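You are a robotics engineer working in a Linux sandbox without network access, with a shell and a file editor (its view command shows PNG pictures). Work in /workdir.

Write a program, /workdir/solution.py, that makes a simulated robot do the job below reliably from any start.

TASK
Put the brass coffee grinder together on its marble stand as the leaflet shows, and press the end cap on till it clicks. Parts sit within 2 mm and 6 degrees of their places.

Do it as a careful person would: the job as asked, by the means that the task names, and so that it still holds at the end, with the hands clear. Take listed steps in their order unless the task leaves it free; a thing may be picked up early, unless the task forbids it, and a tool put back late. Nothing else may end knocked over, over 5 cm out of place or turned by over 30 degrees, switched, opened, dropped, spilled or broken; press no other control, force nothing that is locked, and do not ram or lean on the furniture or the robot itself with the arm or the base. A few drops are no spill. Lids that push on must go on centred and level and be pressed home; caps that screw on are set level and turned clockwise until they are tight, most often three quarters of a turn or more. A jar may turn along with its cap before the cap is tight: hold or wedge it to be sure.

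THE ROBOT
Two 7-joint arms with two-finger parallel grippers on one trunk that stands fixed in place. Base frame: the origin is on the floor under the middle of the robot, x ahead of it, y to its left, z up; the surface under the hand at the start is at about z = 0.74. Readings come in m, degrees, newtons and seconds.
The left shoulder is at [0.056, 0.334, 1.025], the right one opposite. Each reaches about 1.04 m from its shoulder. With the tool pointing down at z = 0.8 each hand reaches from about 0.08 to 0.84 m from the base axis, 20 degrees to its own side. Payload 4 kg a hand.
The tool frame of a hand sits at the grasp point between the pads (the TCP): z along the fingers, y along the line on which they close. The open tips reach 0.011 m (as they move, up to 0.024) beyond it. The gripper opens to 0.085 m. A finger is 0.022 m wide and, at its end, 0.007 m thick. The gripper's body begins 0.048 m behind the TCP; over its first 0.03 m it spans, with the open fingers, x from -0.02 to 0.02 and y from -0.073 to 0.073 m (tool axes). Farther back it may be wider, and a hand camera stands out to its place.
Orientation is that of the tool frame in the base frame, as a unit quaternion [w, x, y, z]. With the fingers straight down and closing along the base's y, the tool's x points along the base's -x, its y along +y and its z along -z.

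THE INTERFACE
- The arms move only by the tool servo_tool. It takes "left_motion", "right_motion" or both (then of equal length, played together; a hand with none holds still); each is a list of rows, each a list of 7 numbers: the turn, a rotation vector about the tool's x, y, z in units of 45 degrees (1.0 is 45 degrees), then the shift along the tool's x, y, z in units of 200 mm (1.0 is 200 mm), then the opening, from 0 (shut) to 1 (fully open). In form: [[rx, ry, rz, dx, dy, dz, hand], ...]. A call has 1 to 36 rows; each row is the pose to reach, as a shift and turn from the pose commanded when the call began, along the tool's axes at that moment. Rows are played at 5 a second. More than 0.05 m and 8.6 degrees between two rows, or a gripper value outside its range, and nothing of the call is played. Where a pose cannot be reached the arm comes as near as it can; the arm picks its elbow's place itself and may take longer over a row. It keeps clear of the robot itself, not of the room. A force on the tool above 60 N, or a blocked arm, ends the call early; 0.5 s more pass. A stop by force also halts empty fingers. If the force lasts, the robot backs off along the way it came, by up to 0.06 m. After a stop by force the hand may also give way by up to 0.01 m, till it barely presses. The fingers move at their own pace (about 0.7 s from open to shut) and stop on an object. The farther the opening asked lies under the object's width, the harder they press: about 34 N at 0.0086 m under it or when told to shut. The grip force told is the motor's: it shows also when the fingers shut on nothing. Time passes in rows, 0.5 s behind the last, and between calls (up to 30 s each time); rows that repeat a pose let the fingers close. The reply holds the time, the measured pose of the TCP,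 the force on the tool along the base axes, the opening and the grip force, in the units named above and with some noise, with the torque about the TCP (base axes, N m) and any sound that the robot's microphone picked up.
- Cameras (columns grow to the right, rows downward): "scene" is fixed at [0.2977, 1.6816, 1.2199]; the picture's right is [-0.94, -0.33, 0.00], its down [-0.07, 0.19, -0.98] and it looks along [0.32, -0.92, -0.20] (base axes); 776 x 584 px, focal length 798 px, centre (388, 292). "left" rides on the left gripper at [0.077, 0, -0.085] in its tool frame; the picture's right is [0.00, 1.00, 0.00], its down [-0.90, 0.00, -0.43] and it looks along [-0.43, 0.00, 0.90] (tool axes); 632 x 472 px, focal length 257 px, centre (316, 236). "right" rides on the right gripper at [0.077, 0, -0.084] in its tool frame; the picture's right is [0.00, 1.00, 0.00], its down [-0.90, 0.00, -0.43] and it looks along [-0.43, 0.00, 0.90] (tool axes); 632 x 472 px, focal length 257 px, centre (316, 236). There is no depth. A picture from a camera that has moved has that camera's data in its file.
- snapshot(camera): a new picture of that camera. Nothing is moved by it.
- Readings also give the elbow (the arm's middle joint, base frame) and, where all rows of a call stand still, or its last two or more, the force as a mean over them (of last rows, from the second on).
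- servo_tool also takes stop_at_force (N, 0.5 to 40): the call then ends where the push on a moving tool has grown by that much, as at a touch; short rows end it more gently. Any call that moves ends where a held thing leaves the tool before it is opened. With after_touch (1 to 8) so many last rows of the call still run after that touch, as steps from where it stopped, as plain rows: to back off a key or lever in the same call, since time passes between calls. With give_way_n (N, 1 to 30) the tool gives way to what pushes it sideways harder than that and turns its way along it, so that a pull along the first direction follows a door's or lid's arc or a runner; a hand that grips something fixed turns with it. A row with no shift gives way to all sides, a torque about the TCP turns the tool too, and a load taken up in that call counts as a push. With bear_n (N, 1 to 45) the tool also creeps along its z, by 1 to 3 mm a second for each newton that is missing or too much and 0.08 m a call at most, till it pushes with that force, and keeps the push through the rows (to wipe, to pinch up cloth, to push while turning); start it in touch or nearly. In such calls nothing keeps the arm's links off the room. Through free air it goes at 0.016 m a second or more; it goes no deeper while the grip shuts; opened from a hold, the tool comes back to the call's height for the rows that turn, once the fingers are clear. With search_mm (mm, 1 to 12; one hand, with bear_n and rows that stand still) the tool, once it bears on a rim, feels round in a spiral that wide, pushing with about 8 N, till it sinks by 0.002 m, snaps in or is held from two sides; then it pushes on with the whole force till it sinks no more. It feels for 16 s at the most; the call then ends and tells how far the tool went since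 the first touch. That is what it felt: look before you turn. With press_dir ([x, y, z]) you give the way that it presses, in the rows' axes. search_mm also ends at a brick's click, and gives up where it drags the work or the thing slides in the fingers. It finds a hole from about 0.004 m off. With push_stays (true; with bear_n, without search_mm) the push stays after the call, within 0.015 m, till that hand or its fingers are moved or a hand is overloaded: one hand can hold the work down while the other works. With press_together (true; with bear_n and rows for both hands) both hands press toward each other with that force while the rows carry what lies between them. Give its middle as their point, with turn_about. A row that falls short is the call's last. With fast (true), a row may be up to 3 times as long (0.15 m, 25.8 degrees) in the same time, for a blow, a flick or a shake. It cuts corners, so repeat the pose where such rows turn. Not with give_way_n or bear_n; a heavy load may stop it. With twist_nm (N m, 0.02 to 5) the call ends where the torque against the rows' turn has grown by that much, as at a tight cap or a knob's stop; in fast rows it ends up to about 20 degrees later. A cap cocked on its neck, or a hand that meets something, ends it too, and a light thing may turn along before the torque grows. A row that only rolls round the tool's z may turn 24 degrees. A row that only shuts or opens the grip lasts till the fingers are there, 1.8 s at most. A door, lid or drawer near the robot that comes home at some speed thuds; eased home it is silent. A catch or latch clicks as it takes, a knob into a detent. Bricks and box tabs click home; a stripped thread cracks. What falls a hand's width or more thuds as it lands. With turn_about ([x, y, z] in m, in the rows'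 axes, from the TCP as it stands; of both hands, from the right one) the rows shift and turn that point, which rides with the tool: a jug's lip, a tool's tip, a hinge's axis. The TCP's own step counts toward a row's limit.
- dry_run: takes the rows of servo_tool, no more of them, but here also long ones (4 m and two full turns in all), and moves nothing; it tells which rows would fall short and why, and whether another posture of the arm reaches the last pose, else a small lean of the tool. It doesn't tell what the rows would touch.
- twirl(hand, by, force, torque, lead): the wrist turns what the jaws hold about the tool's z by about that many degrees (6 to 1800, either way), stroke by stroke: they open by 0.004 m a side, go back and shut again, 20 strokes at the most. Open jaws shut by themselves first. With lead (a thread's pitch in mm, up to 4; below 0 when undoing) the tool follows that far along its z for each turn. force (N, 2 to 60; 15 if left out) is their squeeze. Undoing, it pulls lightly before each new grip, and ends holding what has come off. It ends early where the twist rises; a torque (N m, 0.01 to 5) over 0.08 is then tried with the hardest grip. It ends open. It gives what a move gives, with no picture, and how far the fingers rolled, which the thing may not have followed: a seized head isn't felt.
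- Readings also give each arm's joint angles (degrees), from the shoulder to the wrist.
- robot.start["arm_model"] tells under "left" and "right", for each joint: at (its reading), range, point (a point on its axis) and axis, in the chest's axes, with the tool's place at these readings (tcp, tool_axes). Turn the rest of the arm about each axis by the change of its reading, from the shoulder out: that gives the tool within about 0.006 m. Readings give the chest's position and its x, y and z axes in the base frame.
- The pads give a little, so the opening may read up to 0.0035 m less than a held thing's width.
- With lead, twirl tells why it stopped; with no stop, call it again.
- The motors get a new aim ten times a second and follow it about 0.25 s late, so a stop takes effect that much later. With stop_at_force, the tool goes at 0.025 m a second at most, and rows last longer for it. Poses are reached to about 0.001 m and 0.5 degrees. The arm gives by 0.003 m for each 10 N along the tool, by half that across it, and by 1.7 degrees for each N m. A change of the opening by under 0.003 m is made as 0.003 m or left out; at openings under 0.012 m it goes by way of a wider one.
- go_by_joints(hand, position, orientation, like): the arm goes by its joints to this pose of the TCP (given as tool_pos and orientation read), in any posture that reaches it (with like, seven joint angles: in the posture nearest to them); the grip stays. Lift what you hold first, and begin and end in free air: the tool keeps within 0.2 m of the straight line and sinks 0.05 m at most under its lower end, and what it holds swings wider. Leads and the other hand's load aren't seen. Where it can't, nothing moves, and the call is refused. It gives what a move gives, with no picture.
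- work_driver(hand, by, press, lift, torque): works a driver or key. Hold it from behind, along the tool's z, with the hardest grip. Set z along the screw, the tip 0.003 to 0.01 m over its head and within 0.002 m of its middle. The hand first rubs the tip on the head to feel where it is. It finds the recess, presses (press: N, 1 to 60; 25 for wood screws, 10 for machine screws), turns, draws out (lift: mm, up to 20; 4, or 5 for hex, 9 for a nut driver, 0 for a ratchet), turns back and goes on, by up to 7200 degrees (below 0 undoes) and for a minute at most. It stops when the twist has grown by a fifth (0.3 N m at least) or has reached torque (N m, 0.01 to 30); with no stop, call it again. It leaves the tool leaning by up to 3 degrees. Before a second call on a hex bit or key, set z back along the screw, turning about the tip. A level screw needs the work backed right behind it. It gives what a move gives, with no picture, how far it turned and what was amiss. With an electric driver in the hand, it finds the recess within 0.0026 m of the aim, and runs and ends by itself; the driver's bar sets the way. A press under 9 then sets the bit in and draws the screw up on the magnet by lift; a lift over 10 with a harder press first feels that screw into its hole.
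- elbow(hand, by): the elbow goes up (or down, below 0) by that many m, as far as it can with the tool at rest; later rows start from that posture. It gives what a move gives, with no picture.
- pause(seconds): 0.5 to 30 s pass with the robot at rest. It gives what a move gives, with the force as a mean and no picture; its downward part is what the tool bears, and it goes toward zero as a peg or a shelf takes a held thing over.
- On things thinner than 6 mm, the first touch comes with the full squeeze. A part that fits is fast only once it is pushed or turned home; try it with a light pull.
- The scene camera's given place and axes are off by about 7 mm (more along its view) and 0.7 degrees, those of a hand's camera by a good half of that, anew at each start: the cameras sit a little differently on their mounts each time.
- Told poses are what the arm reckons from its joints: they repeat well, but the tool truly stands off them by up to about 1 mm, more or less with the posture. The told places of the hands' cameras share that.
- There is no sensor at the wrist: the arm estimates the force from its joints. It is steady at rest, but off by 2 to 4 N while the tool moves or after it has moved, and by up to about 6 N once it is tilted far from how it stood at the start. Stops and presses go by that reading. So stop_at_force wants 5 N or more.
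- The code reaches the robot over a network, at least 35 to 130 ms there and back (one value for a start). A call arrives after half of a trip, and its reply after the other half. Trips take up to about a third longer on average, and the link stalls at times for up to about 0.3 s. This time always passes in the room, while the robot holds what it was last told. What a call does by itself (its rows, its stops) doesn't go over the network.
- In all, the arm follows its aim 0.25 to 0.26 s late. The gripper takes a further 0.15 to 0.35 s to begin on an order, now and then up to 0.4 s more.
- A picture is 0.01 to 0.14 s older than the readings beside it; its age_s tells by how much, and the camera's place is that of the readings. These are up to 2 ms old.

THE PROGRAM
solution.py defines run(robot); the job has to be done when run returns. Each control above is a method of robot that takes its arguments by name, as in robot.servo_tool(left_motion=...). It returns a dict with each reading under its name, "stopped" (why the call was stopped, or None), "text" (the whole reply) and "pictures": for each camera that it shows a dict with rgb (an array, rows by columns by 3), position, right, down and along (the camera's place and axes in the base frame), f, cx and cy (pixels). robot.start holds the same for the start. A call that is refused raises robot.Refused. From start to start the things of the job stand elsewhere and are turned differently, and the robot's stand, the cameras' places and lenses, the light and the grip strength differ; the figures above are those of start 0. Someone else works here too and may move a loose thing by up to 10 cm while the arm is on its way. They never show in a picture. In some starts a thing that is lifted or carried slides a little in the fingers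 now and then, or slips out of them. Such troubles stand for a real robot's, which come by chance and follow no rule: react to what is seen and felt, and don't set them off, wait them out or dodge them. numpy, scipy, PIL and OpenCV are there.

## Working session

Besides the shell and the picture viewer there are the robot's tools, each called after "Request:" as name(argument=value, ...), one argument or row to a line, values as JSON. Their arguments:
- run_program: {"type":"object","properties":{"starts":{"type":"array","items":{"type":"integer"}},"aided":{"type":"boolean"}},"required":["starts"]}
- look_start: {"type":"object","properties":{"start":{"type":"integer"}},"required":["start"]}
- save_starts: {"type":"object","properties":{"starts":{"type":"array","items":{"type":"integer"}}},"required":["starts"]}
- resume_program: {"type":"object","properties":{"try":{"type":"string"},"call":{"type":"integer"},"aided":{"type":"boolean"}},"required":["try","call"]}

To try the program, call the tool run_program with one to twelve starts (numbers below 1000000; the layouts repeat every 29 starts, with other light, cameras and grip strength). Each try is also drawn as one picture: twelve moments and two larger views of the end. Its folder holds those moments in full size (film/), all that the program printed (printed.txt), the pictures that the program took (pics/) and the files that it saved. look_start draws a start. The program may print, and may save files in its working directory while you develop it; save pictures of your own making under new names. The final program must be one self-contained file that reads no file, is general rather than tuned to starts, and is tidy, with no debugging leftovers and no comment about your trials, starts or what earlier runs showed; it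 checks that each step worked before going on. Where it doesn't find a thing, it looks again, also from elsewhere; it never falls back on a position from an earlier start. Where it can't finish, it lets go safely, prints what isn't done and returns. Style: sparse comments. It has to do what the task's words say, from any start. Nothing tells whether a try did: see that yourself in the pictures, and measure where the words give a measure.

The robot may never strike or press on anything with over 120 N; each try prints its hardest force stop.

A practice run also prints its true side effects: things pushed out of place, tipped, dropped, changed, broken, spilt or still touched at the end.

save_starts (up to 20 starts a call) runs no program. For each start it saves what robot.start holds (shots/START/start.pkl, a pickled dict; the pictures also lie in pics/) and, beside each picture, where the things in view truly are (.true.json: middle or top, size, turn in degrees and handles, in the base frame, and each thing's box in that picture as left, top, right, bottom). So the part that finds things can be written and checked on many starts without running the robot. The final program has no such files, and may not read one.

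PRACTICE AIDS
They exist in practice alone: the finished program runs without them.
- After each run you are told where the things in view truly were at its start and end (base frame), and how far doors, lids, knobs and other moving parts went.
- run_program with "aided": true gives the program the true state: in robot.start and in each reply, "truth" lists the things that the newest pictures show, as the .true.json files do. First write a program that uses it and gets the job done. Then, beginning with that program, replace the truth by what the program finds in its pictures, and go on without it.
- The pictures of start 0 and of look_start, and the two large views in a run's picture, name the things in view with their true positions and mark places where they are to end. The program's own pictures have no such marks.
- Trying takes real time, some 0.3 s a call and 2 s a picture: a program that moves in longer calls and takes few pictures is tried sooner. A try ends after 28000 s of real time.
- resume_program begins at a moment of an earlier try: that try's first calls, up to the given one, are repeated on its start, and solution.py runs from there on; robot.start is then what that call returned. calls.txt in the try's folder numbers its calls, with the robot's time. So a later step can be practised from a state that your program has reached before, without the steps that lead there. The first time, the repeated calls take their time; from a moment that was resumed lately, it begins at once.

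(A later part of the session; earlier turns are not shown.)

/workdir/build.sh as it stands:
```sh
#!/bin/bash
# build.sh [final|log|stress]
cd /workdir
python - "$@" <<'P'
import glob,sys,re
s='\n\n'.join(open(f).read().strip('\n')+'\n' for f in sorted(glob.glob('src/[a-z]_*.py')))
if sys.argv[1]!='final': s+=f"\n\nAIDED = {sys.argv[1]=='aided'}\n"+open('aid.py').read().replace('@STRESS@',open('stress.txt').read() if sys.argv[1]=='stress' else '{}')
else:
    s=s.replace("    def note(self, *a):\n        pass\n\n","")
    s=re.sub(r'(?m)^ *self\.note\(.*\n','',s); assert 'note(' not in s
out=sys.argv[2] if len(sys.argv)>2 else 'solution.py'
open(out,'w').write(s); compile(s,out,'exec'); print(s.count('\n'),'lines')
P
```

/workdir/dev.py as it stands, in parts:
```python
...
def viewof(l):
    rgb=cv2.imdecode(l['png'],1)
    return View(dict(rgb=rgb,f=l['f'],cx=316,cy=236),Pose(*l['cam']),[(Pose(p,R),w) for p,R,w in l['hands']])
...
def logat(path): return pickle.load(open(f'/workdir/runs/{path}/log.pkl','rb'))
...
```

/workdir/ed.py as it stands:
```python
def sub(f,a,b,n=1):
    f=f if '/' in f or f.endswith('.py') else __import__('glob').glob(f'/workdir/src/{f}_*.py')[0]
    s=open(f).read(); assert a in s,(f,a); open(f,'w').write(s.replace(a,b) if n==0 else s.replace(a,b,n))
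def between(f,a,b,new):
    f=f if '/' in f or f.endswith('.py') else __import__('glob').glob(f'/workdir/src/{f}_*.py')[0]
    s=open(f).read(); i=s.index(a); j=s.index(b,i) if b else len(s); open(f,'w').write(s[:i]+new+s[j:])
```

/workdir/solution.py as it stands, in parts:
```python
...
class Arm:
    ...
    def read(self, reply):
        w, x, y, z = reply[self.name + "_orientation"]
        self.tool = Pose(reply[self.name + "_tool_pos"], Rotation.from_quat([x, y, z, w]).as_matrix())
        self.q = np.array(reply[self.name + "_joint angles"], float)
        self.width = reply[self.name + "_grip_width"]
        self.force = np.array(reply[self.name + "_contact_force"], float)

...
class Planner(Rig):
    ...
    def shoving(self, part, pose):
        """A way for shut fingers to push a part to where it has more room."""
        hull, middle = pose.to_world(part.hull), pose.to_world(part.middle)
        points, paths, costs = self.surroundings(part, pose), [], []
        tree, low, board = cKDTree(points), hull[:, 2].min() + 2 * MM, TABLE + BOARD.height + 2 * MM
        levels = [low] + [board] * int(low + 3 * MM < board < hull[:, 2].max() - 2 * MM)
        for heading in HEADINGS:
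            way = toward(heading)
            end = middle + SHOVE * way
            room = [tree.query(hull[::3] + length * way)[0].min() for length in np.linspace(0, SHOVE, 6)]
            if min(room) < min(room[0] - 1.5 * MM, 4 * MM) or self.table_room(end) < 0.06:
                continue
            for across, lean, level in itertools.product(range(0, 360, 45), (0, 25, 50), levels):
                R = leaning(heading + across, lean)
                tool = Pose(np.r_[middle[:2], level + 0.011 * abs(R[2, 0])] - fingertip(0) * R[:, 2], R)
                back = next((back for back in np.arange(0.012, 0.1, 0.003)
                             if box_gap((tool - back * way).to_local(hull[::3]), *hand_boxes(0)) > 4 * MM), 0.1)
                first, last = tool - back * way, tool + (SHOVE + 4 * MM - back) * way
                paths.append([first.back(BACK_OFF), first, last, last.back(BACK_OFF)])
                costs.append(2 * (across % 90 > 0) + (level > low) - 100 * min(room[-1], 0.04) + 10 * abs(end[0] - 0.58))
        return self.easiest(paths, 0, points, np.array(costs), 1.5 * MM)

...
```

```bash
cd /workdir && export OMP_NUM_THREADS=1 && tail -3 m1.txt m2.txt; ls -d runs/03[5678]_*/log.pkl | wc -l; cat > t65.py <<'E'
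from dev import *
L=logat('035_start80')[:7]
ims=[cv2.resize(viewof(l).rgb,(474,354)) for l in (L[1],L[2],L[4],L[5])]
cv2.imwrite('pics/t65.png',np.vstack([np.hstack(ims[:2]),np.hstack(ims[2:])])[...,::-1])
for l in L: v=viewof(l).rgb; print(l['arm'],(v.min(2)>=250).mean().round(2),np.percentile(v.mean(2),[5,25,50]))
E
python t65.py; cat src/b_view.py
```

```text
48
left 0.03 [ 32.33 103.   142.33]
left 0.01 [ 27.    97.67 166.  ]
left 0.11 [ 26.   108.33 179.67]
right 0.87 [211.33 254.33 255.  ]
right 0.9 [242.67 254.33 255.  ]
right 0.93 [248.   254.33 255.  ]
right 0.92 [245.67 254.33 255.  ]
# Pictures

class View:
    """A picture with its camera's pose and whatever of the hands hides things in it."""

    def __init__(self, picture, camera, hands=()):
        self.rgb = np.ascontiguousarray(picture["rgb"][..., :3])
        self.f = picture["f"]
        self.centre = np.array([picture["cx"], picture["cy"]]) - 0.5
        self.camera, self.hands = camera, list(hands)
        self.fields, self.painted = {0: self.edge_field()}, {}

    def shifted(self, shift):
        """The view with its camera, and the hand that bears it, moved."""
        view = copy.copy(self)
        view.camera = self.camera + shift
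        view.hands = [(tool + shift * self.rides_on(tool), width) for tool, width in self.hands]
        view.__dict__.pop("hand_range", None)
        return view

    def rides_on(self, tool):
        return np.linalg.norm(tool.to_local(self.camera.p) - MOUNT.p) < 0.03

    def smoothed(self):
        return cv2.GaussianBlur(self.rgb.astype(np.float32), (0, 0), 0.6)

    def edge_field(self):
        """Edge direction as a doubled angle, of length one on a clear edge."""
        mix = np.array([[0.35, 0.4, 0.25], [1.2, -1.2, 0], [0.4, 0.6, -1.0]], np.float32)
        smooth = self.smoothed()
        level = cv2.GaussianBlur(smooth, (0, 0), 4) + 12
        gx = cv2.Scharr(smooth, -1, 1, 0, scale=1 / 32) / level @ mix.T
        gy = cv2.Scharr(smooth, -1, 0, 1, scale=1 / 32) / level @ mix.T
        xx, yy, xy = (gx * gx).sum(2), (gy * gy).sum(2), (gx * gy).sum(2)
        nearby = cv2.GaussianBlur(cv2.dilate(xx + yy, np.ones((3, 3))), (0, 0), 1.0)
        return np.dstack([xx - yy, 2 * xy]) / (nearby + 0.04 ** 2)[..., None]

    def field(self, blur):
        if blur not in self.fields:
            self.fields[blur] = cv2.GaussianBlur(self.fields[0], (0, 0), blur)
        return self.fields[blur]

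    def pixels(self, window):
        rows, columns = (np.arange(size)[span] for size, span in zip(self.rgb.shape, window))
        return np.dstack(np.meshgrid(columns, rows))

    def hand_range(self):
        """For each pixel, how far away a hand blocks the view."""
        ranges = np.full(self.rgb.shape[:2], 9.0, np.float32)
        for tool, width in self.hands:
            eye, (centres, halves) = tool.to_local(self.camera.p), hand_boxes(width)
            own = self.rides_on(tool)
            for centre, half in list(zip(centres, halves + (0.3 if own else 0.7) * MM))[:12 if own else None]:
                corners = tool.to_world(centre + half * CORNERS)
                if self.camera.to_local(corners)[:, 2].max() > 0:
                    uv = np.clip(self.project(corners), 0, 1000).astype(int)
                    window = np.s_[uv[:, 1].min():uv[:, 1].max() + 2, uv[:, 0].min():uv[:, 0].max() + 2]
                    enter, leave = box_span(eye, self.rays(self.pixels(window)) @ tool.R, centre, half)
                    ranges[window] = np.minimum(ranges[window], np.where((enter < leave) & (leave > 0), enter, 9))
        return ranges

    def paints(self):
        """How much each pixel looks like each material, taking the table as the neutral colour."""
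        r, g, b = np.moveaxis(np.log(self.smoothed() + 6), 2, 0)
        colour = np.dstack([r - g, g - b, (r + g + b) / 3])
        ground = self.on_level(self.pixels(np.s_[::6, ::6]), TABLE)
        table = (np.abs(ground[..., :2] - [0.62, 0]) < [0.27, 0.6]).all(-1) & (self.hand_range[::6, ::6] > 1)
        colour -= np.median(colour[::6, ::6][table | (table.sum() < 50)], 0)
        red, yellow, light = np.moveaxis(colour, 2, 0)
        vivid, hue = ramp(np.hypot(red, yellow), 0.15, 0.4), np.degrees(np.arctan2(yellow, red))

        def hued(middle, spread):
            return vivid * np.exp(-(wrap(hue - middle) / spread) ** 4)

        warm, grey = hued(40, 75), ramp(-red - yellow, -0.05, 0.35) * ramp(-red - yellow, 0.9, 0.6)
        dark = ramp(-light, -0.3, 1.5) * (1 - warm)
        paints = {"gold": hued(85, 32), "copper": hued(30, 24), "red": hued(-12, 22), "dark": dark,
                  "blue": hued(-115, 40) * ramp(-red - yellow, 0.5, 0.8), "vivid": vivid * (1 - hued(-125, 30)),
                  "light": light, "grey": grey, "white": grey * ramp(light, -0.9, -0.3)}
        return {name: paint.astype(np.float16) for name, paint in paints.items()}

    def paint(self, mix):
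        """A mix of paints and a weight that is zero on the hands, premultiplied; the last two are kept."""
        key = tuple(mix.items())
        if key not in self.painted:
            free = (self.hand_range > 1).astype(np.float32)
            mixed = sum(share * self.paints[name].astype(np.float32) for name, share in key)
            self.painted = dict([*self.painted.items(), (key, np.dstack([mixed * free, free]))][-2:])
        return self.painted[key]

    def project(self, points):
        d = self.camera.to_local(points)
        return d[..., :2] / np.maximum(d[..., 2:], 1e-3) * self.f + self.centre

    def rays(self, uv):
        d = (np.asarray(uv, float) - self.centre) / self.f
        return unit(np.concatenate([d, np.ones_like(d[..., :1])], -1) @ self.camera.R.T)

    def on_level(self, uv, z):
        d = self.rays(uv)
        return self.camera.p + d * ((z - self.camera.p[2]) / np.minimum(d[..., 2:], -1e-3))

    def frames(self, uv, margin=3):
        return ((uv > margin) & (uv < np.array(self.rgb.shape[1::-1]) - margin)).all(-1)

    def edge_strength(self, uv, normals, blur=0):
        e = sample(self.field(blur), uv)
        nx, ny = normals[..., 0], normals[..., 1]
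        return e[..., 0] * (nx * nx - ny * ny) + e[..., 1] * (2 * nx * ny)

    def nearest_edges(self, uv, normals, reach):
        """For each point, the offset along its normal to a like edge, and that edge's strength."""
        steps = np.arange(-reach - 0.5, reach + 0.75, 0.5)
        s = self.edge_strength(uv[:, None] + steps[:, None] * normals[:, None], normals[:, None])
        mid = s[:, 1:-1]
        peaks = np.where((mid >= s[:, :-2]) & (mid >= s[:, 2:]), mid, 0)
        k = (peaks * np.exp(-(steps[1:-1] / reach) ** 2)).argmax(1)
        i = np.arange(len(uv))
        before, after = s[i, k], s[i, k + 2]
        vertex = 0.25 * (before - after) / np.minimum(before + after - 2 * mid[i, k], -1e-6)
        return steps[k + 1] + np.clip(vertex, -0.25, 0.25), np.clip(peaks[i, k], 0, 1)


def sample(image, uv):
    grid = np.ascontiguousarray(uv.reshape(len(uv) if uv.ndim > 2 else 1, -1, 2), np.float32)
    return cv2.remap(image, grid, None, cv2.INTER_LINEAR).reshape(uv.shape[:-1] + image.shape[2:])


def normals_of(uv, uv_ahead):
    return unit(uv_ahead - uv)[..., ::-1] * [1, -1]


def robust_step(J, offsets, weights, scale, pull):
    """One least-squares step in units of the prior's spread; pull is the way back to the prior."""
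    step = np.zeros(J.shape[1])
    for k in (2.0, 1.4, 1.0):
        w = weights / (1 + ((offsets - J @ step) / (k * scale)) ** 2)
        w = w / (4 * scale) ** 2
        H = (J.T * w) @ J + np.eye(len(step))
        step = np.linalg.solve(H, (J.T * w) @ offsets + pull)
    return step

tail: option used in invalid context -- 3
```

View /workdir/pics/t65.png

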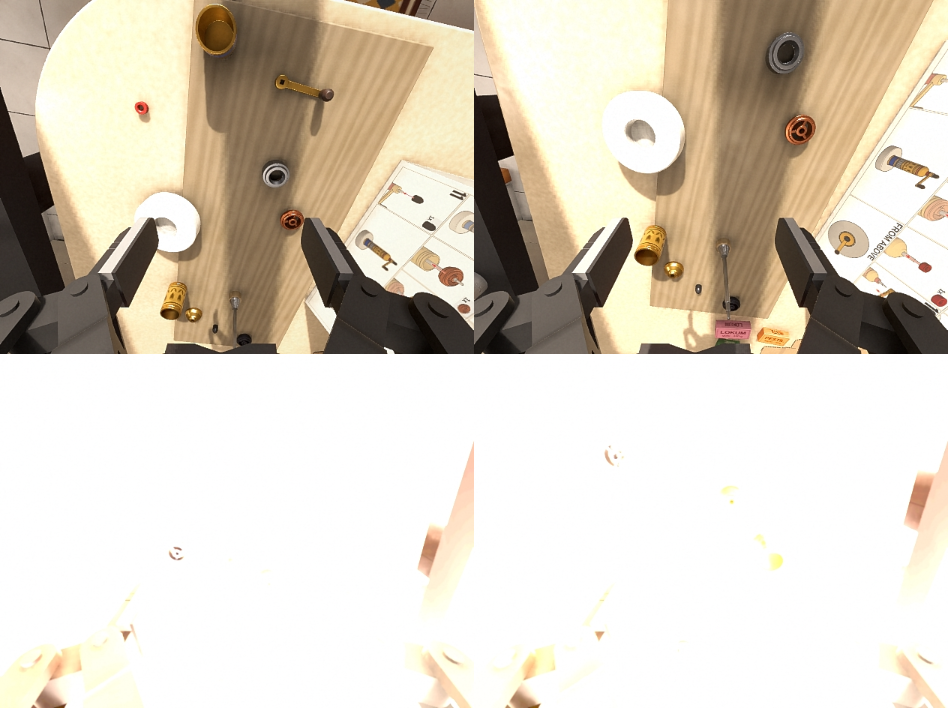

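```bash
cd /workdir && export OMP_NUM_THREADS=1 && ./build.sh final && awk 'length>120{print FILENAME": "FNR": "length}' solution.py; grep -n "note\|truth\|open(\|pickle\|start [0-9]\|trial\|debug" solution.py; grep -n "print(" solution.py; grep -n "#" solution.py; python -m pyflakes solution.py 2>&1 | head; python - <<'E'
import ast,re
s=open('/workdir/solution.py').read(); t=ast.parse(s)
names=[n.name for n in ast.walk(t) if isinstance(n,(ast.FunctionDef,ast.ClassDef))]
names+=[x.id for n in t.body if isinstance(n,ast.Assign) for tg in n.targets for x in ast.walk(tg) if isinstance(x,ast.Name)]
names+=[a.asname or a.name for n in t.body if isinstance(n,(ast.Import,ast.ImportFrom)) for a in n.names]
print([n for n in names if len(re.findall(r'\b'+n+r'\b',s))<2])
for f in ast.walk(t):
    if isinstance(f,ast.FunctionDef):
        st={x.id for x in ast.walk(f) if isinstance(x,ast.Name) and isinstance(x.ctx,ast.Store)}|{a.arg for a in f.args.args}
        ld={x.id for x in ast.walk(f) if isinstance(x,ast.Name) and isinstance(x.ctx,ast.Load)}
        if st-ld-{'_','self'}: print(f.name,st-ld-{'_','self'})
E
sed -n 1,40p solution.py
```

```text
2122 lines
solution.py: 1244: 121
1532:        """Looks for a part in the views, and notes it if it is there."""
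1665:        """Pictures of the seat, and whether they show the assembly; notes it if that has been moved a little."""
2012:        print("The crank may still point amiss.")
2038:                print("Trying again:", trouble)
2119:        print(f"Not finished: {trouble}. Parts not fitted: {', '.join(missing) or 'none'}.")
123:# Pictures
268:# Shapes, given in mm
422:# The grinder and the hand
505:# Straight edges of one open finger and the palm, in the tool frame
535:# Outline fitting
716:# The arms
1102:# Planning
1336:# Finding things
1514:                    score += 0.2 * (shape is SPINDLE and score > 0.45)  # it shows little colour
1584:# Measuring and assembling
1848:        if np.linalg.norm(to_holder) < 0.013:  # the spindle is still in its holder
2071:        self.forget(STAND)  # it goes along, so it is not in the way
python3.13: No module named pyflakes
['run', '__matmul__', '__add__', '__sub__']
"""Assembles the brass coffee grinder on its marble stand.

Each hand camera is calibrated on its own fingers. Parts are found by colour and measured by
fitting their outlines; one hand sets a part while both cameras compare it with its seat.
"""
import contextlib
import copy
import functools
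import itertools

import cv2
import numpy as np
from scipy.spatial import ConvexHull, cKDTree
from scipy.spatial.transform import Rotation

MM = 0.001
EX, EY, EZ = np.eye(3)
CORNERS = np.array(list(itertools.product((-1, 1), repeat=3)))
HEADINGS = np.arange(-180, 180, 15)
TOOL_DOWN = np.diag([-1.0, 1.0, -1.0])


class Trouble(Exception):
    """A step did not work."""


class StandMoved(Trouble):
    """The stand is not where it was last seen."""


class Slid(Trouble):
    """The part no longer sits well between the fingers."""


def unit(v):
    return v / (np.linalg.norm(v, axis=-1, keepdims=True) + 1e-12)


def turn(rotvec):
    return Rotation.from_rotvec(rotvec).as_matrix()
```

```bash
cd /workdir && python - <<'E'
from ed import *
sub('h','''                costs.append(2 * (across % 90 > 0) + (level > low) - 100 * min(room[-1], 0.04) + 10 * abs(end[0] - 0.58))
''','''                awkward = 2 * (across % 90 > 0) + (level > low)
                costs.append(awkward - 100 * min(room[-1], 0.04) + 10 * abs(end[0] - 0.58))
''')
E
./build.sh final && awk 'length>120{print FNR": "length}' solution.py; rm -rf src_039; cp -r src src_039; cp solution.py final_039.py; md5sum solution.py
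```

```text
2123 lines
4fe8c2cec7f93fb203b8711022e305e0  solution.py
```

Request:
run_program(
  starts=[5000,5001,5002,5003,5004,5005,5006,5007,5008,5009,5010,5011],
)

```text
start 5000: the program ran to its end; ended at 569 s after 539 calls; force stops 0; side effects: none; picture: runs/039_start5000/film.png
truly, at the start (base frame, m): marble stand middle [0.549, 0.03, 0.767], turned -142.0 degrees; grinder cup middle [0.526, 0.221, 0.777], turned 70.0 degrees; black bearing middle [0.751, -0.121, 0.76], turned 7.0 degrees; burr spindle middle [0.67, -0.135, 0.827], turned -90.0 degrees; burr ring middle [0.754, 0.244, 0.764], turned -141.0 degrees; grinder barrel middle [0.471, -0.277, 0.762], turned -91.0 degrees; copper bearing middle [0.748, 0.109, 0.76], turned -17.0 degrees; domed lid middle [0.612, -0.29, 0.762], turned 149.0 degrees; red collar middle [0.522, 0.346, 0.756], turned -16.0 degrees; grinder crank middle [0.677, 0.375, 0.766], turned 171.0 degrees; end cap middle [0.662, -0.178, 0.761], turned -88.0 degrees; grinder board middle [0.685, 0.025, 0.753], turned -90.0 degrees
truly, at the end (base frame, m): marble stand middle [0.549, 0.03, 0.767], turned -143.0 degrees; grinder cup middle [0.549, 0.031, 0.789], turned 86.0 degrees; black bearing middle [0.549, 0.03, 0.816], turned 50.0 degrees; burr ring middle [0.549, 0.03, 0.832], turned 176.0 degrees; grinder barrel middle [0.549, 0.03, 0.869], turned -169.0 degrees; copper bearing middle [0.549, 0.03, 0.902], turned -49.0 degrees; domed lid middle [0.549, 0.03, 0.916], turned 146.0 degrees; red collar middle [0.549, 0.03, 0.931], turned -13.0 degrees; grinder crank middle [0.549, -0.002, 0.948], turned -90.0 degrees; end cap middle [0.549, 0.031, 0.958], turned -88.0 degrees
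truly, parts that move: brown mailer left inner wall turns from 90 (shut) to 0 (open) degrees: 0 at the start, 0 to 0 on the way, 0 at the end; brown mailer left wall top turns from 90 (shut) to 0 (open) degrees: 0 at the start, 0 to 0 on the way, 0 at the end; brown mailer left lid wing turns from 90 (shut) to 0 (open) degrees: 0 at the start, 0 to 0 on the way, 0 at the end
Trying again: the burr ring slipped out of the fingers

start 5001: the program ran to its end; ended at 574 s after 550 calls; force stops 0; side effects: none; picture: runs/039_start5001/film.png
truly, at the start (base frame, m): marble stand middle [0.675, -0.075, 0.767], turned -90.0 degrees; grinder cup middle [0.78, 0.319, 0.777], turned 121.0 degrees; black bearing middle [0.78, -0.378, 0.76], turned 54.0 degrees; burr spindle middle [0.72, -0.235, 0.827], turned -90.0 degrees; burr ring middle [0.73, 0.143, 0.764], turned -108.0 degrees; grinder barrel middle [0.604, -0.199, 0.783], turned -13.0 degrees; copper bearing middle [0.766, 0.068, 0.76], turned 47.0 degrees; domed lid middle [0.63, -0.489, 0.762], turned 114.0 degrees; red collar middle [0.492, 0.149, 0.744], turned 101.0 degrees; grinder crank middle [0.552, -0.003, 0.762], turned -122.0 degrees; end cap middle [0.775, -0.226, 0.761], turned 54.0 degrees; grinder board middle [0.735, -0.075, 0.753], turned -90.0 degrees; turkish delight box middle [0.814, -0.56, 0.751], turned 6.0 degrees
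truly, at the end (base frame, m): marble stand middle [0.675, -0.075, 0.767], turned -90.0 degrees; grinder cup middle [0.675, -0.075, 0.789], turned 90.0 degrees; black bearing middle [0.676, -0.075, 0.816], turned 85.0 degrees; burr ring middle [0.676, -0.075, 0.832], turned -122.0 degrees; grinder barrel middle [0.675, -0.075, 0.869], turned -28.0 degrees; copper bearing middle [0.676, -0.075, 0.902], turned 31.0 degrees; domed lid middle [0.675, -0.075, 0.916], turned 134.0 degrees; red collar middle [0.676, -0.075, 0.931], turned 129.0 degrees; grinder crank middle [0.676, -0.108, 0.948], turned -90.0 degrees; end cap middle [0.676, -0.075, 0.958], turned 70.0 degrees
truly, parts that move: brown mailer left lid wing turns from 90 (shut) to 0 (open) degrees: 0 at the start, 0 to 0 on the way, 0 at the end; brown mailer left back ear turns from 90 (shut) to 0 (open) degrees: 0 at the start, 0 to 0 on the way, 0 at the end; brown mailer left inner wall turns from 90 (shut) to 0 (open) degrees: 0 at the start, 0 to 0 on the way, 0 at the end
Trying again: the fingers did not close on the lid

start 5002: the program ran to its end; ended at 550 s after 542 calls; force stops 0; side effects: none; picture: runs/039_start5002/film.png
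truly, at the start (base frame, m): marble stand middle [0.496, 0.012, 0.764], turned 56.0 degrees; grinder cup middle [0.551, 0.251, 0.777], turned 50.0 degrees; black bearing middle [0.735, -0.211, 0.76], turned 26.0 degrees; burr spindle middle [0.67, -0.185, 0.827], turned -90.0 degrees; burr ring middle [0.769, 0.106, 0.764], turned -135.0 degrees; grinder barrel middle [0.525, -0.159, 0.783], turned 26.0 degrees; copper bearing middle [0.639, 0.149, 0.76], turned 44.0 degrees; domed lid middle [0.569, -0.432, 0.762], turned -149.0 degrees; red collar middle [0.707, 0.307, 0.756], turned 28.0 degrees; grinder crank middle [0.576, 0.374, 0.766], turned 12.0 degrees; end cap middle [0.645, -0.401, 0.761], turned 67.0 degrees; grinder board middle [0.685, -0.025, 0.753], turned -90.0 degrees
truly, at the end (base frame, m): marble stand middle [0.539, 0.016, 0.767], turned 51.0 degrees; grinder cup middle [0.539, 0.017, 0.789], turned 49.0 degrees; black bearing middle [0.538, 0.016, 0.816], turned -12.0 degrees; burr ring middle [0.538, 0.017, 0.832], turned -165.0 degrees; grinder barrel middle [0.538, 0.017, 0.869], turned 26.0 degrees; copper bearing middle [0.539, 0.017, 0.902], turned 58.0 degrees; domed lid middle [0.538, 0.017, 0.916], turned -163.0 degrees; red collar middle [0.539, 0.017, 0.931], turned -10.0 degrees; grinder crank middle [0.538, -0.016, 0.948], turned -89.0 degrees; end cap middle [0.538, 0.017, 0.958], turned 52.0 degrees
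truly, parts that move: brown mailer left inner wall turns from 90 (shut) to 0 (open) degrees: 0 at the start, 0 to 0 on the way, 0 at the end

start 5003: the program ran to its end; ended at 551 s after 584 calls; force stops 0; side effects: none; picture: runs/039_start5003/film.png
truly, at the start (base frame, m): marble stand middle [0.527, -0.052, 0.767], turned -118.0 degrees; grinder cup middle [0.541, 0.161, 0.777], turned -78.0 degrees; black bearing middle [0.74, -0.301, 0.76], turned -95.0 degrees; burr spindle middle [0.67, -0.135, 0.827], turned -90.0 degrees; burr ring middle [0.719, 0.222, 0.764], turned 5.0 degrees; grinder barrel middle [0.487, -0.29, 0.771], turned -109.0 degrees; copper bearing middle [0.739, 0.292, 0.76], turned -173.0 degrees; domed lid middle [0.619, -0.234, 0.762], turned 130.0 degrees; red collar middle [0.565, 0.391, 0.756], turned -141.0 degrees; grinder crank middle [0.755, 0.378, 0.766], turned 84.0 degrees; end cap middle [0.723, -0.21, 0.761], turned 167.0 degrees; grinder board middle [0.685, 0.025, 0.753], turned -90.0 degrees
truly, at the end (base frame, m): marble stand middle [0.54, -0.052, 0.767], turned -118.0 degrees; grinder cup middle [0.54, -0.052, 0.789], turned -91.0 degrees; black bearing middle [0.54, -0.052, 0.816], turned -50.0 degrees; burr ring middle [0.54, -0.052, 0.832], turned -25.0 degrees; grinder barrel middle [0.54, -0.052, 0.869], turned -110.0 degrees; copper bearing middle [0.54, -0.052, 0.902], turned 159.0 degrees; domed lid middle [0.54, -0.052, 0.916], turned 146.0 degrees; red collar middle [0.54, -0.052, 0.931], turned -143.0 degrees; grinder crank middle [0.54, -0.085, 0.948], turned -91.0 degrees; end cap middle [0.54, -0.052, 0.958], turned -163.0 degrees
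truly, parts that move: brown mailer left inner wall turns from 90 (shut) to 0 (open) degrees: 0 at the start, 0 to 0 on the way, 0 at the end; brown mailer left wall top turns from 90 (shut) to 0 (open) degrees: 0 at the start, 0 to 0 on the way, 0 at the end; brown mailer left lid wing turns from 90 (shut) to 0 (open) degrees: 0 at the start, 0 to 0 on the way, 0 at the end

start 5004: the program ran to its end; ended at 643 s after 603 calls; force stops 0; side effects: none; picture: runs/039_start5004/film.png
truly, at the start (base frame, m): marble stand middle [0.623, 0.041, 0.767], turned 22.0 degrees; grinder cup middle [0.574, 0.318, 0.777], turned 14.0 degrees; black bearing middle [0.746, -0.263, 0.76], turned -67.0 degrees; burr spindle middle [0.67, -0.085, 0.827], turned -90.0 degrees; burr ring middle [0.764, 0.197, 0.764], turned -36.0 degrees; grinder barrel middle [0.483, -0.109, 0.771], turned 12.0 degrees; copper bearing middle [0.677, 0.313, 0.76], turned 97.0 degrees; domed lid middle [0.511, -0.184, 0.759], turned 105.0 degrees; red collar middle [0.559, 0.173, 0.756], turned -4.0 degrees; grinder crank middle [0.665, 0.405, 0.766], turned 18.0 degrees; end cap middle [0.675, -0.172, 0.761], turned -108.0 degrees; grinder board middle [0.685, 0.075, 0.753], turned -90.0 degrees; turkish delight box middle [0.764, -0.41, 0.751], turned 6.0 degrees
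truly, at the end (base frame, m): marble stand middle [0.623, 0.041, 0.767], turned 22.0 degrees; grinder cup middle [0.623, 0.04, 0.789], turned -1.0 degrees; black bearing middle [0.623, 0.04, 0.816], turned -90.0 degrees; burr ring middle [0.623, 0.039, 0.832], turned -65.0 degrees; grinder barrel middle [0.623, 0.04, 0.869], turned 12.0 degrees; copper bearing middle [0.623, 0.04, 0.902], turned 95.0 degrees; domed lid middle [0.623, 0.04, 0.916], turned -15.0 degrees; red collar middle [0.623, 0.04, 0.931], turned -20.0 degrees; grinder crank middle [0.622, 0.007, 0.948], turned -92.0 degrees; end cap middle [0.623, 0.04, 0.958], turned -110.0 degrees
truly, parts that move: brown mailer left inner wall turns from 90 (shut) to 0 (open) degrees: 0 at the start, 0 to 0 on the way, 0 at the end; brown mailer left wall top turns from 90 (shut) to 0 (open) degrees: 0 at the start, 0 to 0 on the way, 0 at the end; brown mailer left lid wing turns from 90 (shut) to 0 (open) degrees: 0 at the start, 0 to 0 on the way, 0 at the end
Trying again: the crank slipped out of the fingers

start 5005: the program ran to its end; ended at 552 s after 536 calls; force stops 0; side effects: none; picture: runs/039_start5005/film.png
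truly, at the start (base frame, m): marble stand middle [0.54, -0.025, 0.763], turned -26.0 degrees; grinder cup middle [0.713, 0.335, 0.777], turned -64.0 degrees; black bearing middle [0.794, -0.173, 0.76], turned -156.0 degrees; burr spindle middle [0.72, -0.135, 0.827], turned -90.0 degrees; burr ring middle [0.688, 0.258, 0.764], turned -179.0 degrees; grinder barrel middle [0.544, -0.202, 0.776], turned 87.0 degrees; copper bearing middle [0.789, 0.234, 0.76], turned -34.0 degrees; domed lid middle [0.637, -0.388, 0.762], turned -166.0 degrees; red collar middle [0.519, 0.094, 0.744], turned -49.0 degrees; grinder crank middle [0.545, 0.208, 0.762], turned 147.0 degrees; end cap middle [0.698, -0.273, 0.761], turned 115.0 degrees; grinder board middle [0.735, 0.025, 0.753], turned -90.0 degrees
truly, at the end (base frame, m): marble stand middle [0.59, -0.028, 0.767], turned -24.0 degrees; grinder cup middle [0.59, -0.027, 0.789], turned -94.0 degrees; black bearing middle [0.59, -0.028, 0.816], turned -110.0 degrees; burr ring middle [0.59, -0.028, 0.832], turned 166.0 degrees; grinder barrel middle [0.59, -0.028, 0.869], turned 58.0 degrees; copper bearing middle [0.59, -0.028, 0.902], turned -62.0 degrees; domed lid middle [0.59, -0.027, 0.916], turned -136.0 degrees; red collar middle [0.59, -0.028, 0.931], turned -37.0 degrees; grinder crank middle [0.591, -0.06, 0.948], turned -90.0 degrees; end cap middle [0.591, -0.027, 0.958], turned 160.0 degrees
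truly, parts that move: brown mailer left lid wing turns from 90 (shut) to 0 (open) degrees: 0 at the start, 0 to 0 on the way, 0 at the end; brown mailer left inner wall turns from 90 (shut) to 0 (open) degrees: 0 at the start, 0 to 0 on the way, 0 at the end

start 5006: the program ran to its end; ended at 565 s after 544 calls; force stops 0; side effects: none; picture: runs/039_start5006/film.png
truly, at the start (base frame, m): marble stand middle [0.572, -0.106, 0.767], turned 34.0 degrees; grinder cup middle [0.665, 0.26, 0.777], turned -17.0 degrees; black bearing middle [0.647, -0.435, 0.76], turned 69.0 degrees; burr spindle middle [0.67, -0.235, 0.827], turned -90.0 degrees; burr ring middle [0.741, 0.122, 0.764], turned 39.0 degrees; grinder barrel middle [0.495, -0.234, 0.771], turned -9.0 degrees; copper bearing middle [0.65, 0.034, 0.76], turned 26.0 degrees; domed lid middle [0.484, -0.391, 0.75], turned 179.0 degrees; red collar middle [0.567, 0.139, 0.756], turned 73.0 degrees; grinder crank middle [0.531, 0.271, 0.766], turned 151.0 degrees; end cap middle [0.741, -0.456, 0.761], turned 78.0 degrees; grinder board middle [0.685, -0.075, 0.753], turned -90.0 degrees; turkish delight box middle [0.764, -0.56, 0.751], turned 6.0 degrees
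truly, at the end (base frame, m): marble stand middle [0.572, -0.106, 0.767], turned 34.0 degrees; grinder cup middle [0.573, -0.106, 0.789], turned -33.0 degrees; black bearing middle [0.572, -0.106, 0.816], turned 82.0 degrees; burr ring middle [0.572, -0.107, 0.832], turned 52.0 degrees; grinder barrel middle [0.572, -0.106, 0.869], turned -24.0 degrees; copper bearing middle [0.572, -0.106, 0.902], turned 27.0 degrees; domed lid middle [0.573, -0.106, 0.916], turned 149.0 degrees; red collar middle [0.572, -0.106, 0.931], turned -83.0 degrees; grinder crank middle [0.572, -0.139, 0.948], turned -90.0 degrees; end cap middle [0.572, -0.106, 0.958], turned 75.0 degrees
truly, parts that move: brown mailer left inner wall turns from 90 (shut) to 0 (open) degrees: 0 at the start, 0 to 0 on the way, 0 at the end; brown mailer left lid wing turns from 90 (shut) to 0 (open) degrees: 0 at the start, 0 to 0 on the way, 0 at the end

start 5007: the program ran to its end; ended at 553 s after 540 calls; force stops 0; side effects: none; picture: runs/039_start5007/film.png
truly, at the start (base frame, m): marble stand middle [0.484, -0.105, 0.763], turned 108.0 degrees; grinder cup middle [0.65, 0.27, 0.777], turned -149.0 degrees; black bearing middle [0.653, -0.421, 0.76], turned 11.0 degrees; burr spindle middle [0.67, -0.285, 0.827], turned -90.0 degrees; burr ring middle [0.651, -0.02, 0.764], turned 43.0 degrees; grinder barrel middle [0.604, -0.582, 0.762], turned -180.0 degrees; copper bearing middle [0.646, 0.071, 0.76], turned 77.0 degrees; domed lid middle [0.611, -0.23, 0.762], turned -6.0 degrees; red collar middle [0.668, 0.178, 0.756], turned 170.0 degrees; grinder crank middle [0.521, 0.084, 0.766], turned -73.0 degrees; end cap middle [0.748, -0.345, 0.761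], turned -8.0 degrees; grinder board middle [0.685, -0.125, 0.753], turned -90.0 degrees
truly, at the end (base frame, m): marble stand middle [0.453, -0.103, 0.755], turned 106.0 degrees; grinder cup middle [0.454, -0.104, 0.777], turned 180.0 degrees; black bearing middle [0.453, -0.104, 0.804], turned 70.0 degrees; burr ring middle [0.454, -0.103, 0.82], turned 12.0 degrees; grinder barrel middle [0.454, -0.104, 0.857], turned -30.0 degrees; copper bearing middle [0.454, -0.104, 0.89], turned 61.0 degrees; domed lid middle [0.454, -0.105, 0.904], turned -51.0 degrees; red collar middle [0.454, -0.104, 0.919], turned 156.0 degrees; grinder crank middle [0.453, -0.137, 0.936], turned -90.0 degrees; end cap middle [0.454, -0.104, 0.946], turned 7.0 degrees
truly, parts that move: brown mailer left lid wing turns from 90 (shut) to 0 (open) degrees: 0 at the start, 0 to 0 on the way, 0 at the end; brown mailer left inner wall turns from 90 (shut) to 0 (open) degrees: 0 at the start, 0 to 0 on the way, 0 at the end; brown mailer left wall top turns from 90 (shut) to 0 (open) degrees: 0 at the start, 0 to 0 on the way, 0 at the end
Trying again: the fingers did not close on the crank

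start 5008: the program ran to its end; ended at 554 s after 523 calls; force stops 0; side effects: none; picture: runs/039_start5008/film.png
truly, at the start (base frame, m): marble stand middle [0.572, -0.058, 0.767], turned -64.0 degrees; grinder cup middle [0.532, 0.252, 0.777], turned 127.0 degrees; black bearing middle [0.755, -0.22, 0.76], turned 103.0 degrees; burr spindle middle [0.67, -0.235, 0.827], turned -90.0 degrees; burr ring middle [0.638, 0.163, 0.764], turned 125.0 degrees; grinder barrel middle [0.525, -0.244, 0.783], turned -23.0 degrees; copper bearing middle [0.744, 0.104, 0.76], turned 50.0 degrees; domed lid middle [0.538, -0.378, 0.762], turned -66.0 degrees; red collar middle [0.553, 0.186, 0.756], turned -107.0 degrees; grinder crank middle [0.496, 0.163, 0.754], turned 61.0 degrees; end cap middle [0.713, -0.415, 0.761], turned -81.0 degrees; grinder board middle [0.685, -0.075, 0.753], turned -90.0 degrees
truly, at the end (base frame, m): marble stand middle [0.572, -0.058, 0.767], turned -64.0 degrees; grinder cup middle [0.572, -0.057, 0.789], turned 128.0 degrees; black bearing middle [0.572, -0.058, 0.816], turned 149.0 degrees; burr ring middle [0.572, -0.058, 0.832], turned 125.0 degrees; grinder barrel middle [0.572, -0.058, 0.869], turned -37.0 degrees; copper bearing middle [0.573, -0.057, 0.902], turned 17.0 degrees; domed lid middle [0.572, -0.058, 0.916], turned -19.0 degrees; red collar middle [0.573, -0.058, 0.931], turned -77.0 degrees; grinder crank middle [0.572, -0.091, 0.947], turned -90.0 degrees; end cap middle [0.572, -0.058, 0.958], turned -66.0 degrees
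truly, parts that move: brown mailer left inner wall turns from 90 (shut) to 0 (open) degrees: 0 at the start, 0 to 0 on the way, 0 at the end; brown mailer left lid wing turns from 90 (shut) to 0 (open) degrees: 0 at the start, 0 to 0 on the way, 0 at the end; brown mailer tuck flap turns from 90 (shut) to 0 (open) degrees: -0 at the start, -0 to -0 on the way, -0 at the end

start 5009: the program ran to its end; ended at 588 s after 581 calls; force stops 0; side effects: none; picture: runs/039_start5009/film.png
truly, at the start (base frame, m): marble stand middle [0.631, 0.031, 0.767], turned 101.0 degrees; grinder cup middle [0.583, 0.455, 0.777], turned 107.0 degrees; black bearing middle [0.759, -0.149, 0.76], turned -46.0 degrees; burr spindle middle [0.67, -0.085, 0.827], turned -90.0 degrees; burr ring middle [0.735, 0.348, 0.764], turned 123.0 degrees; grinder barrel middle [0.47, 0.07, 0.763], turned 96.0 degrees; copper bearing middle [0.734, 0.245, 0.76], turned 134.0 degrees; domed lid middle [0.512, -0.29, 0.76], turned -114.0 degrees; red collar middle [0.555, 0.234, 0.756], turned 75.0 degrees; grinder crank middle [0.552, 0.369, 0.766], turned 3.0 degrees; end cap middle [0.733, -0.321, 0.761], turned 21.0 degrees; grinder board middle [0.685, 0.075, 0.753], turned -90.0 degrees
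truly, at the end (base frame, m): marble stand middle [0.631, 0.031, 0.767], turned 101.0 degrees; grinder cup middle [0.632, 0.031, 0.789], turned 76.0 degrees; black bearing middle [0.631, 0.03, 0.816], turned -15.0 degrees; burr ring middle [0.631, 0.031, 0.832], turned 108.0 degrees; grinder barrel middle [0.631, 0.031, 0.869], turned -119.0 degrees; copper bearing middle [0.632, 0.031, 0.902], turned 121.0 degrees; domed lid middle [0.632, 0.03, 0.916], turned 153.0 degrees; red collar middle [0.632, 0.031, 0.931], turned 166.0 degrees; grinder crank middle [0.633, -0.002, 0.948], turned -89.0 degrees; end cap middle [0.632, 0.031, 0.958], turned 22.0 degrees
truly, parts that move: brown mailer left inner wall turns from 90 (shut) to 0 (open) degrees: 0 at the start, 0 to 0 on the way, 0 at the end; brown mailer left wall top turns from 90 (shut) to 0 (open) degrees: 0 at the start, 0 to 0 on the way, 0 at the end; brown mailer left lid wing turns from 90 (shut) to 0 (open) degrees: 0 at the start, 0 to 0 on the way, 0 at the end
Trying again: the fingers did not close on the red collar

start 5010: the program ran to its end; ended at 563 s after 593 calls; force stops 0; side effects: none; picture: runs/039_start5010/film.png
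truly, at the start (base frame, m): marble stand middle [0.499, 0.129, 0.764], turned 49.0 degrees; grinder cup middle [0.558, 0.446, 0.777], turned 139.0 degrees; black bearing middle [0.73, -0.277, 0.76], turned -145.0 degrees; burr spindle middle [0.67, -0.085, 0.827], turned -90.0 degrees; burr ring middle [0.681, 0.269, 0.764], turned -162.0 degrees; grinder barrel middle [0.524, -0.083, 0.783], turned -11.0 degrees; copper bearing middle [0.739, 0.177, 0.76], turned -10.0 degrees; domed lid middle [0.572, -0.18, 0.762], turned 47.0 degrees; red collar middle [0.447, 0.337, 0.744], turned 28.0 degrees; grinder crank middle [0.685, 0.407, 0.766], turned -5.0 degrees; end cap middle [0.638, -0.234, 0.761], turned 179.0 degrees; grinder board middle [0.685, 0.075, 0.753], turned -90.0 degrees; turkish delight box middle [0.764, -0.41, 0.751], turned 6.0 degrees
truly, at the end (base frame, m): marble stand middle [0.539, 0.13, 0.767], turned 46.0 degrees; grinder cup middle [0.539, 0.13, 0.789], turned 138.0 degrees; black bearing middle [0.539, 0.13, 0.816], turned 154.0 degrees; burr ring middle [0.539, 0.129, 0.832], turned 168.0 degrees; grinder barrel middle [0.539, 0.129, 0.869], turned -25.0 degrees; copper bearing middle [0.539, 0.13, 0.902], turned -41.0 degrees; domed lid middle [0.539, 0.13, 0.916], turned 17.0 degrees; red collar middle [0.539, 0.13, 0.931], turned 58.0 degrees; grinder crank middle [0.54, 0.097, 0.948], turned -89.0 degrees; end cap middle [0.539, 0.13, 0.958], turned 165.0 degrees
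truly, parts that move: brown mailer left inner wall turns from 90 (shut) to 0 (open) degrees: 0 at the start, 0 to 0 on the way, 0 at the end; brown mailer left wall top turns from 90 (shut) to 0 (open) degrees: 0 at the start, 0 to 0 on the way, 0 at the end; brown mailer left lid wing turns from 90 (shut) to 0 (open) degrees: 0 at the start, 0 to 0 on the way, 0 at the end

start 5011: the program ran to its end; ended at 619 s after 595 calls; force stops 0; side effects: none; picture: runs/039_start5011/film.png
truly, at the start (base frame, m): marble stand middle [0.56, -0.018, 0.767], turned -69.0 degrees; grinder cup middle [0.529, 0.409, 0.777], turned 155.0 degrees; black bearing middle [0.741, -0.07, 0.76], turned 29.0 degrees; burr spindle middle [0.67, -0.085, 0.827], turned -90.0 degrees; burr ring middle [0.768, 0.259, 0.764], turned -173.0 degrees; grinder barrel middle [0.58, -0.135, 0.783], turned -90.0 degrees; copper bearing middle [0.689, 0.167, 0.76], turned 114.0 degrees; domed lid middle [0.57, -0.308, 0.762], turned -16.0 degrees; red collar middle [0.591, 0.157, 0.756], turned 139.0 degrees; grinder crank middle [0.49, 0.218, 0.754], turned 98.0 degrees; end cap middle [0.687, -0.275, 0.761], turned 125.0 degrees; grinder board middle [0.685, 0.075, 0.753], turned -90.0 degrees
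truly, at the end (base frame, m): marble stand middle [0.56, -0.018, 0.767], turned -69.0 degrees; grinder cup middle [0.561, -0.018, 0.789], turned 139.0 degrees; black bearing middle [0.56, -0.018, 0.816], turned -2.0 degrees; burr ring middle [0.561, -0.019, 0.832], turned 142.0 degrees; grinder barrel middle [0.561, -0.019, 0.869], turned -106.0 degrees; copper bearing middle [0.561, -0.018, 0.902], turned 132.0 degrees; domed lid middle [0.561, -0.018, 0.916], turned -105.0 degrees; red collar middle [0.561, -0.018, 0.931], turned -6.0 degrees; grinder crank middle [0.561, -0.051, 0.948], turned -90.0 degrees; end cap middle [0.561, -0.018, 0.958], turned 112.0 degrees
truly, parts that move: brown mailer left inner wall turns from 90 (shut) to 0 (open) degrees: 0 at the start, 0 to 0 on the way, 0 at the end; brown mailer left wall top turns from 90 (shut) to 0 (open) degrees: 0 at the start, 0 to 0 on the way, 0 at the end; brown mailer left lid wing turns from 90 (shut) to 0 (open) degrees: 0 at the start, 0 to 0 on the way, 0 at the end
Trying again: the copper bearing slipped out of the fingers
Trying again: the lid slipped out of the fingers
Trying again: the lid slipped out of the fingers
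```

View /workdir/runs/039_start5011/film.png

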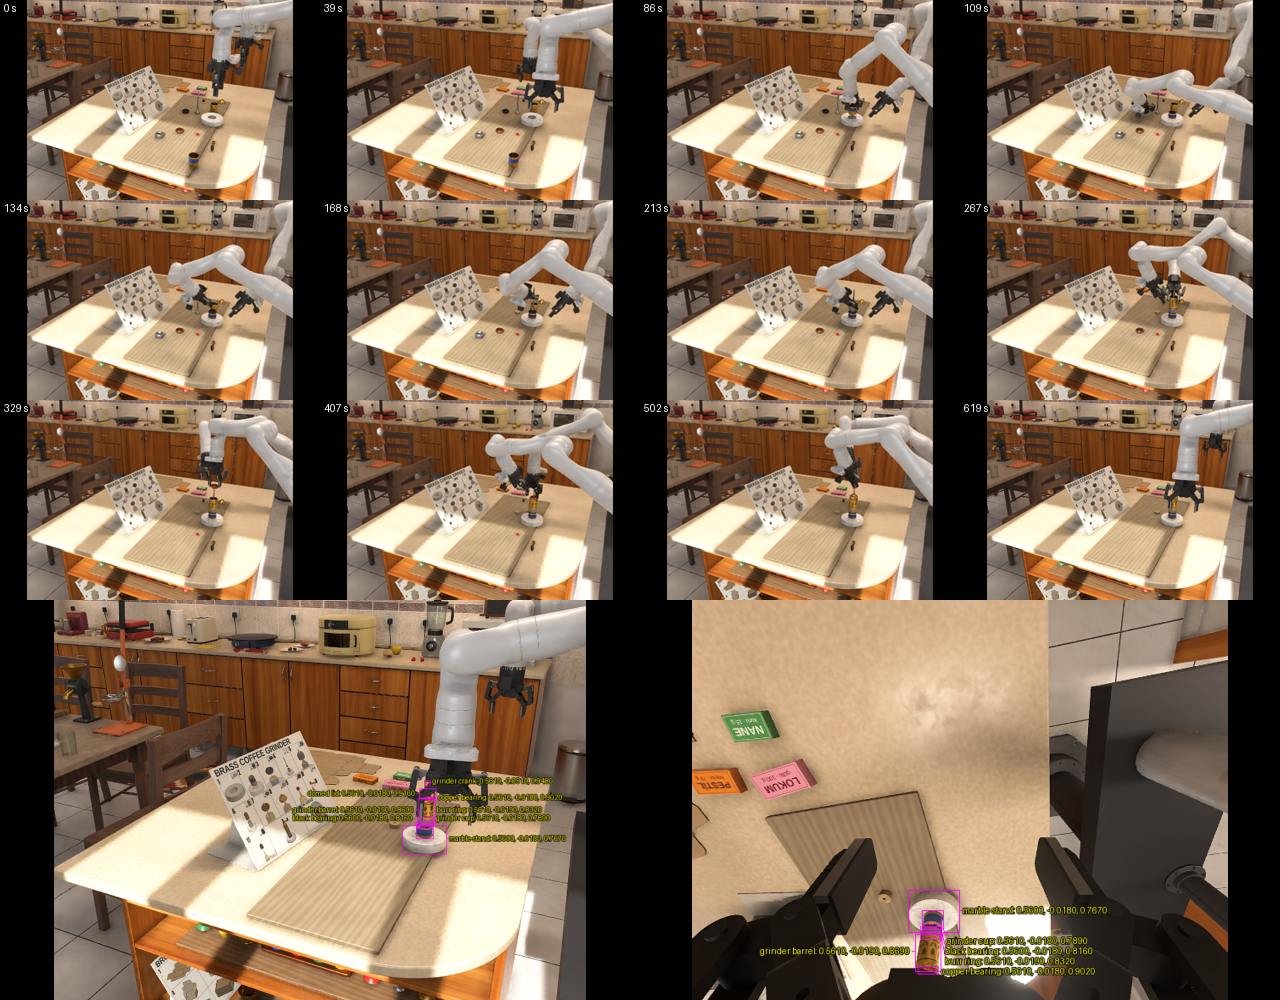

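```bash
cd /workdir && export OMP_NUM_THREADS=1 && cat t46.py && python t46.py '03[78]_*'; ls runs/039_start5004 runs/039_start5004/pics | head -20; ls runs/039_start5004/pics | wc -l; cat runs/039_start5004/pics/$(ls runs/039_start5004/pics | grep json | tail -1); tail -5 runs/039_start5004/calls.txt | cut -c1-250
```

```text
import pickle,glob,sys,numpy as np
np.set_printoptions(precision=2,suppress=True,linewidth=200)
N=['marble stand','grinder cup','black bearing','burr ring','grinder barrel','copper bearing','domed lid','red collar','end cap']
D=[];names=[]
for pat in sys.argv[1:]:
  for p in sorted(glob.glob(f'runs/{pat}/log.pkl')):
    L=pickle.load(open(p,'rb')); 
    if len(L[-1]['placed'])<10: continue
    t={}
    for e in L[-4:]: t.update(e['truth'])
    if all(n in t for n in N): D.append([np.array(t[n]['centre'][:2])*1000 for n in N]); names.append(p.split('/')[1])
D=np.array(D); rel=D-D[:,:1]; r=np.linalg.norm(rel,axis=2); st=np.linalg.norm(np.diff(D,axis=1),axis=2)
print(len(D),N[1:])
print('rms to stand (rounding removed)',np.sqrt(np.maximum(0,(r**2).mean(0)-1/3))[1:]); print('mean',rel.mean(0)[1:].T)
print('rms to part below',np.sqrt(np.maximum(0,(st**2).mean(0)-1/3)),'max',st.max(0))
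top=np.linalg.norm(rel[:,4:].mean(1),axis=1); print('top mean offset',np.sort(top))
print([(n,round(x,1)) for n,x in zip(names,top) if x>1.9])
22 ['grinder cup', 'black bearing', 'burr ring', 'grinder barrel', 'copper bearing', 'domed lid', 'red collar', 'end cap']
rms to stand (rounding removed) [0.7  0.79 0.92 1.08 0.73 0.87 0.95 1.31]
mean [[ 0.5   0.14  0.09  0.32  0.27  0.55  0.36  0.68]
 [-0.14 -0.18 -0.27 -0.45 -0.32  0.   -0.14 -0.09]]
rms to part below [0.7  0.73 0.9  0.66 0.7  0.73 0.79 0.63] max [1.41 1.41 1.41 1.41 1.41 1.41 1.41 1.41]
top mean offset [0.   0.2  0.2  0.2  0.2  0.28 0.28 0.45 0.45 0.45 0.63 0.63 0.72 0.82 1.22 1.41 1.46 1.52 1.52 1.52 1.56 1.72]
[]
runs/039_start5004:
calls.txt
film
film.png
pics
printed.txt
solution.py

runs/039_start5004/pics:
000_left.json
000_left.png
000_right.json
000_right.png
000_scene.json
000_scene.png
003_left.json
003_left.png
005_left.json
005_left.png
007_left.json
322
{"position": [0.4728, 0.1952, 1.0396], "right": [0.7065, 0.7077, 0.0032], "down": [0.3492, -0.3525, 0.8682], "along": [0.6156, -0.6122, -0.4962], "f": 257.0, "cx": 316.0, "cy": 236.0, "age_s": 0.051}598 633.0 s snapshot
599 633.2 s snapshot
600 636.9 s go_by_joints
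601 638.8 s servo_tool
602 642.6 s go_by_joints
```

Request:
save_starts(
  starts=[5004,5007],
)

```text
shots/5004: start.pkl, pics/000_scene.true.json, pics/000_right.true.json, pics/000_left.true.json
shots/5007: start.pkl, pics/000_scene.true.json, pics/000_right.true.json, pics/000_left.true.json
```

```bash
cd /workdir && sed -n '/^class Arm/,/^class Rig/p' solution.py | head -60; ls runs/039_start5004/pics | grep png | tail -14 | tr '\n' ' '; ls runs/039_start5004/pics | grep png | head -12 | tr '\n' ' '
```

```text
class Arm:
    def __init__(self, start, name):
        self.name, self.side = name, 1 if name == "left" else -1
        self.chain, self.mount = Chain(start, name), MOUNT
        self.opening, self.middle = FULL_OPEN, 0.0
        self.held, self.in_hand = None, None
        self.read(start)

    def read(self, reply):
        w, x, y, z = reply[self.name + "_orientation"]
        self.tool = Pose(reply[self.name + "_tool_pos"], Rotation.from_quat([x, y, z, w]).as_matrix())
        self.q = np.array(reply[self.name + "_joint angles"], float)
        self.width = reply[self.name + "_grip_width"]
        self.force = np.array(reply[self.name + "_contact_force"], float)

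    def solve(self, poses):
        """Postures and costs; reaching over to the other arm's side of the work costs more."""
        postures, costs = self.chain.solve(poses, self.side, self.q)
        back = np.array([pose.to_world(np.array([0.04, 0, -0.2]))[1] for pose in poses])
        return postures, costs + np.maximum(0, 0.03 - self.side * (back - self.middle)) / 0.06

    def rows(self, path, step, hold):
        """Servo rows along straight lines through the poses."""
        rows, last, back = [], self.tool, self.tool.inverse()
        for pose in path:
            turned = np.degrees(np.linalg.norm(rotvec(last.R.T @ pose.R)))
            count = int(max(np.linalg.norm(pose.p - last.p) / step, turned / 7.5)) + 1
            for k in range(1, count + 1):
                local = back @ last.blend(pose, k / count)
                rows.append([*np.degrees(rotvec(local.R)) / 45, *local.p / 0.2, self.opening / FULL_OPEN])
            last = pose
        return np.array(rows + rows[-1:] * hold).tolist()

    def links(self, q):
        """Points along the middle of the forearm and wrist."""
        joints = self.chain.forward(np.atleast_2d(q))[2]
        t = np.linspace(0, 1, 5)[:, None, None]
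        return np.vstack([joints[:, 3] + t * (joints[:, 5] - joints[:, 3]),
                          joints[:, 5] + t * (joints[:, 6] - joints[:, 5])]).transpose(1, 0, 2)


class Rig:
588_right.png 594_right.png 595_right.png 596_left.png 601_right.png 602_left.png 608_right.png 609_left.png 612_right.png 613_left.png 639_right.png 640_left.png 641_right.png 642_left.png 000_left.png 000_right.png 000_scene.png 003_left.png 005_left.png 007_left.png 012_right.png 014_right.png 016_right.png 019_right.png 024_left.png 030_left.png 
```

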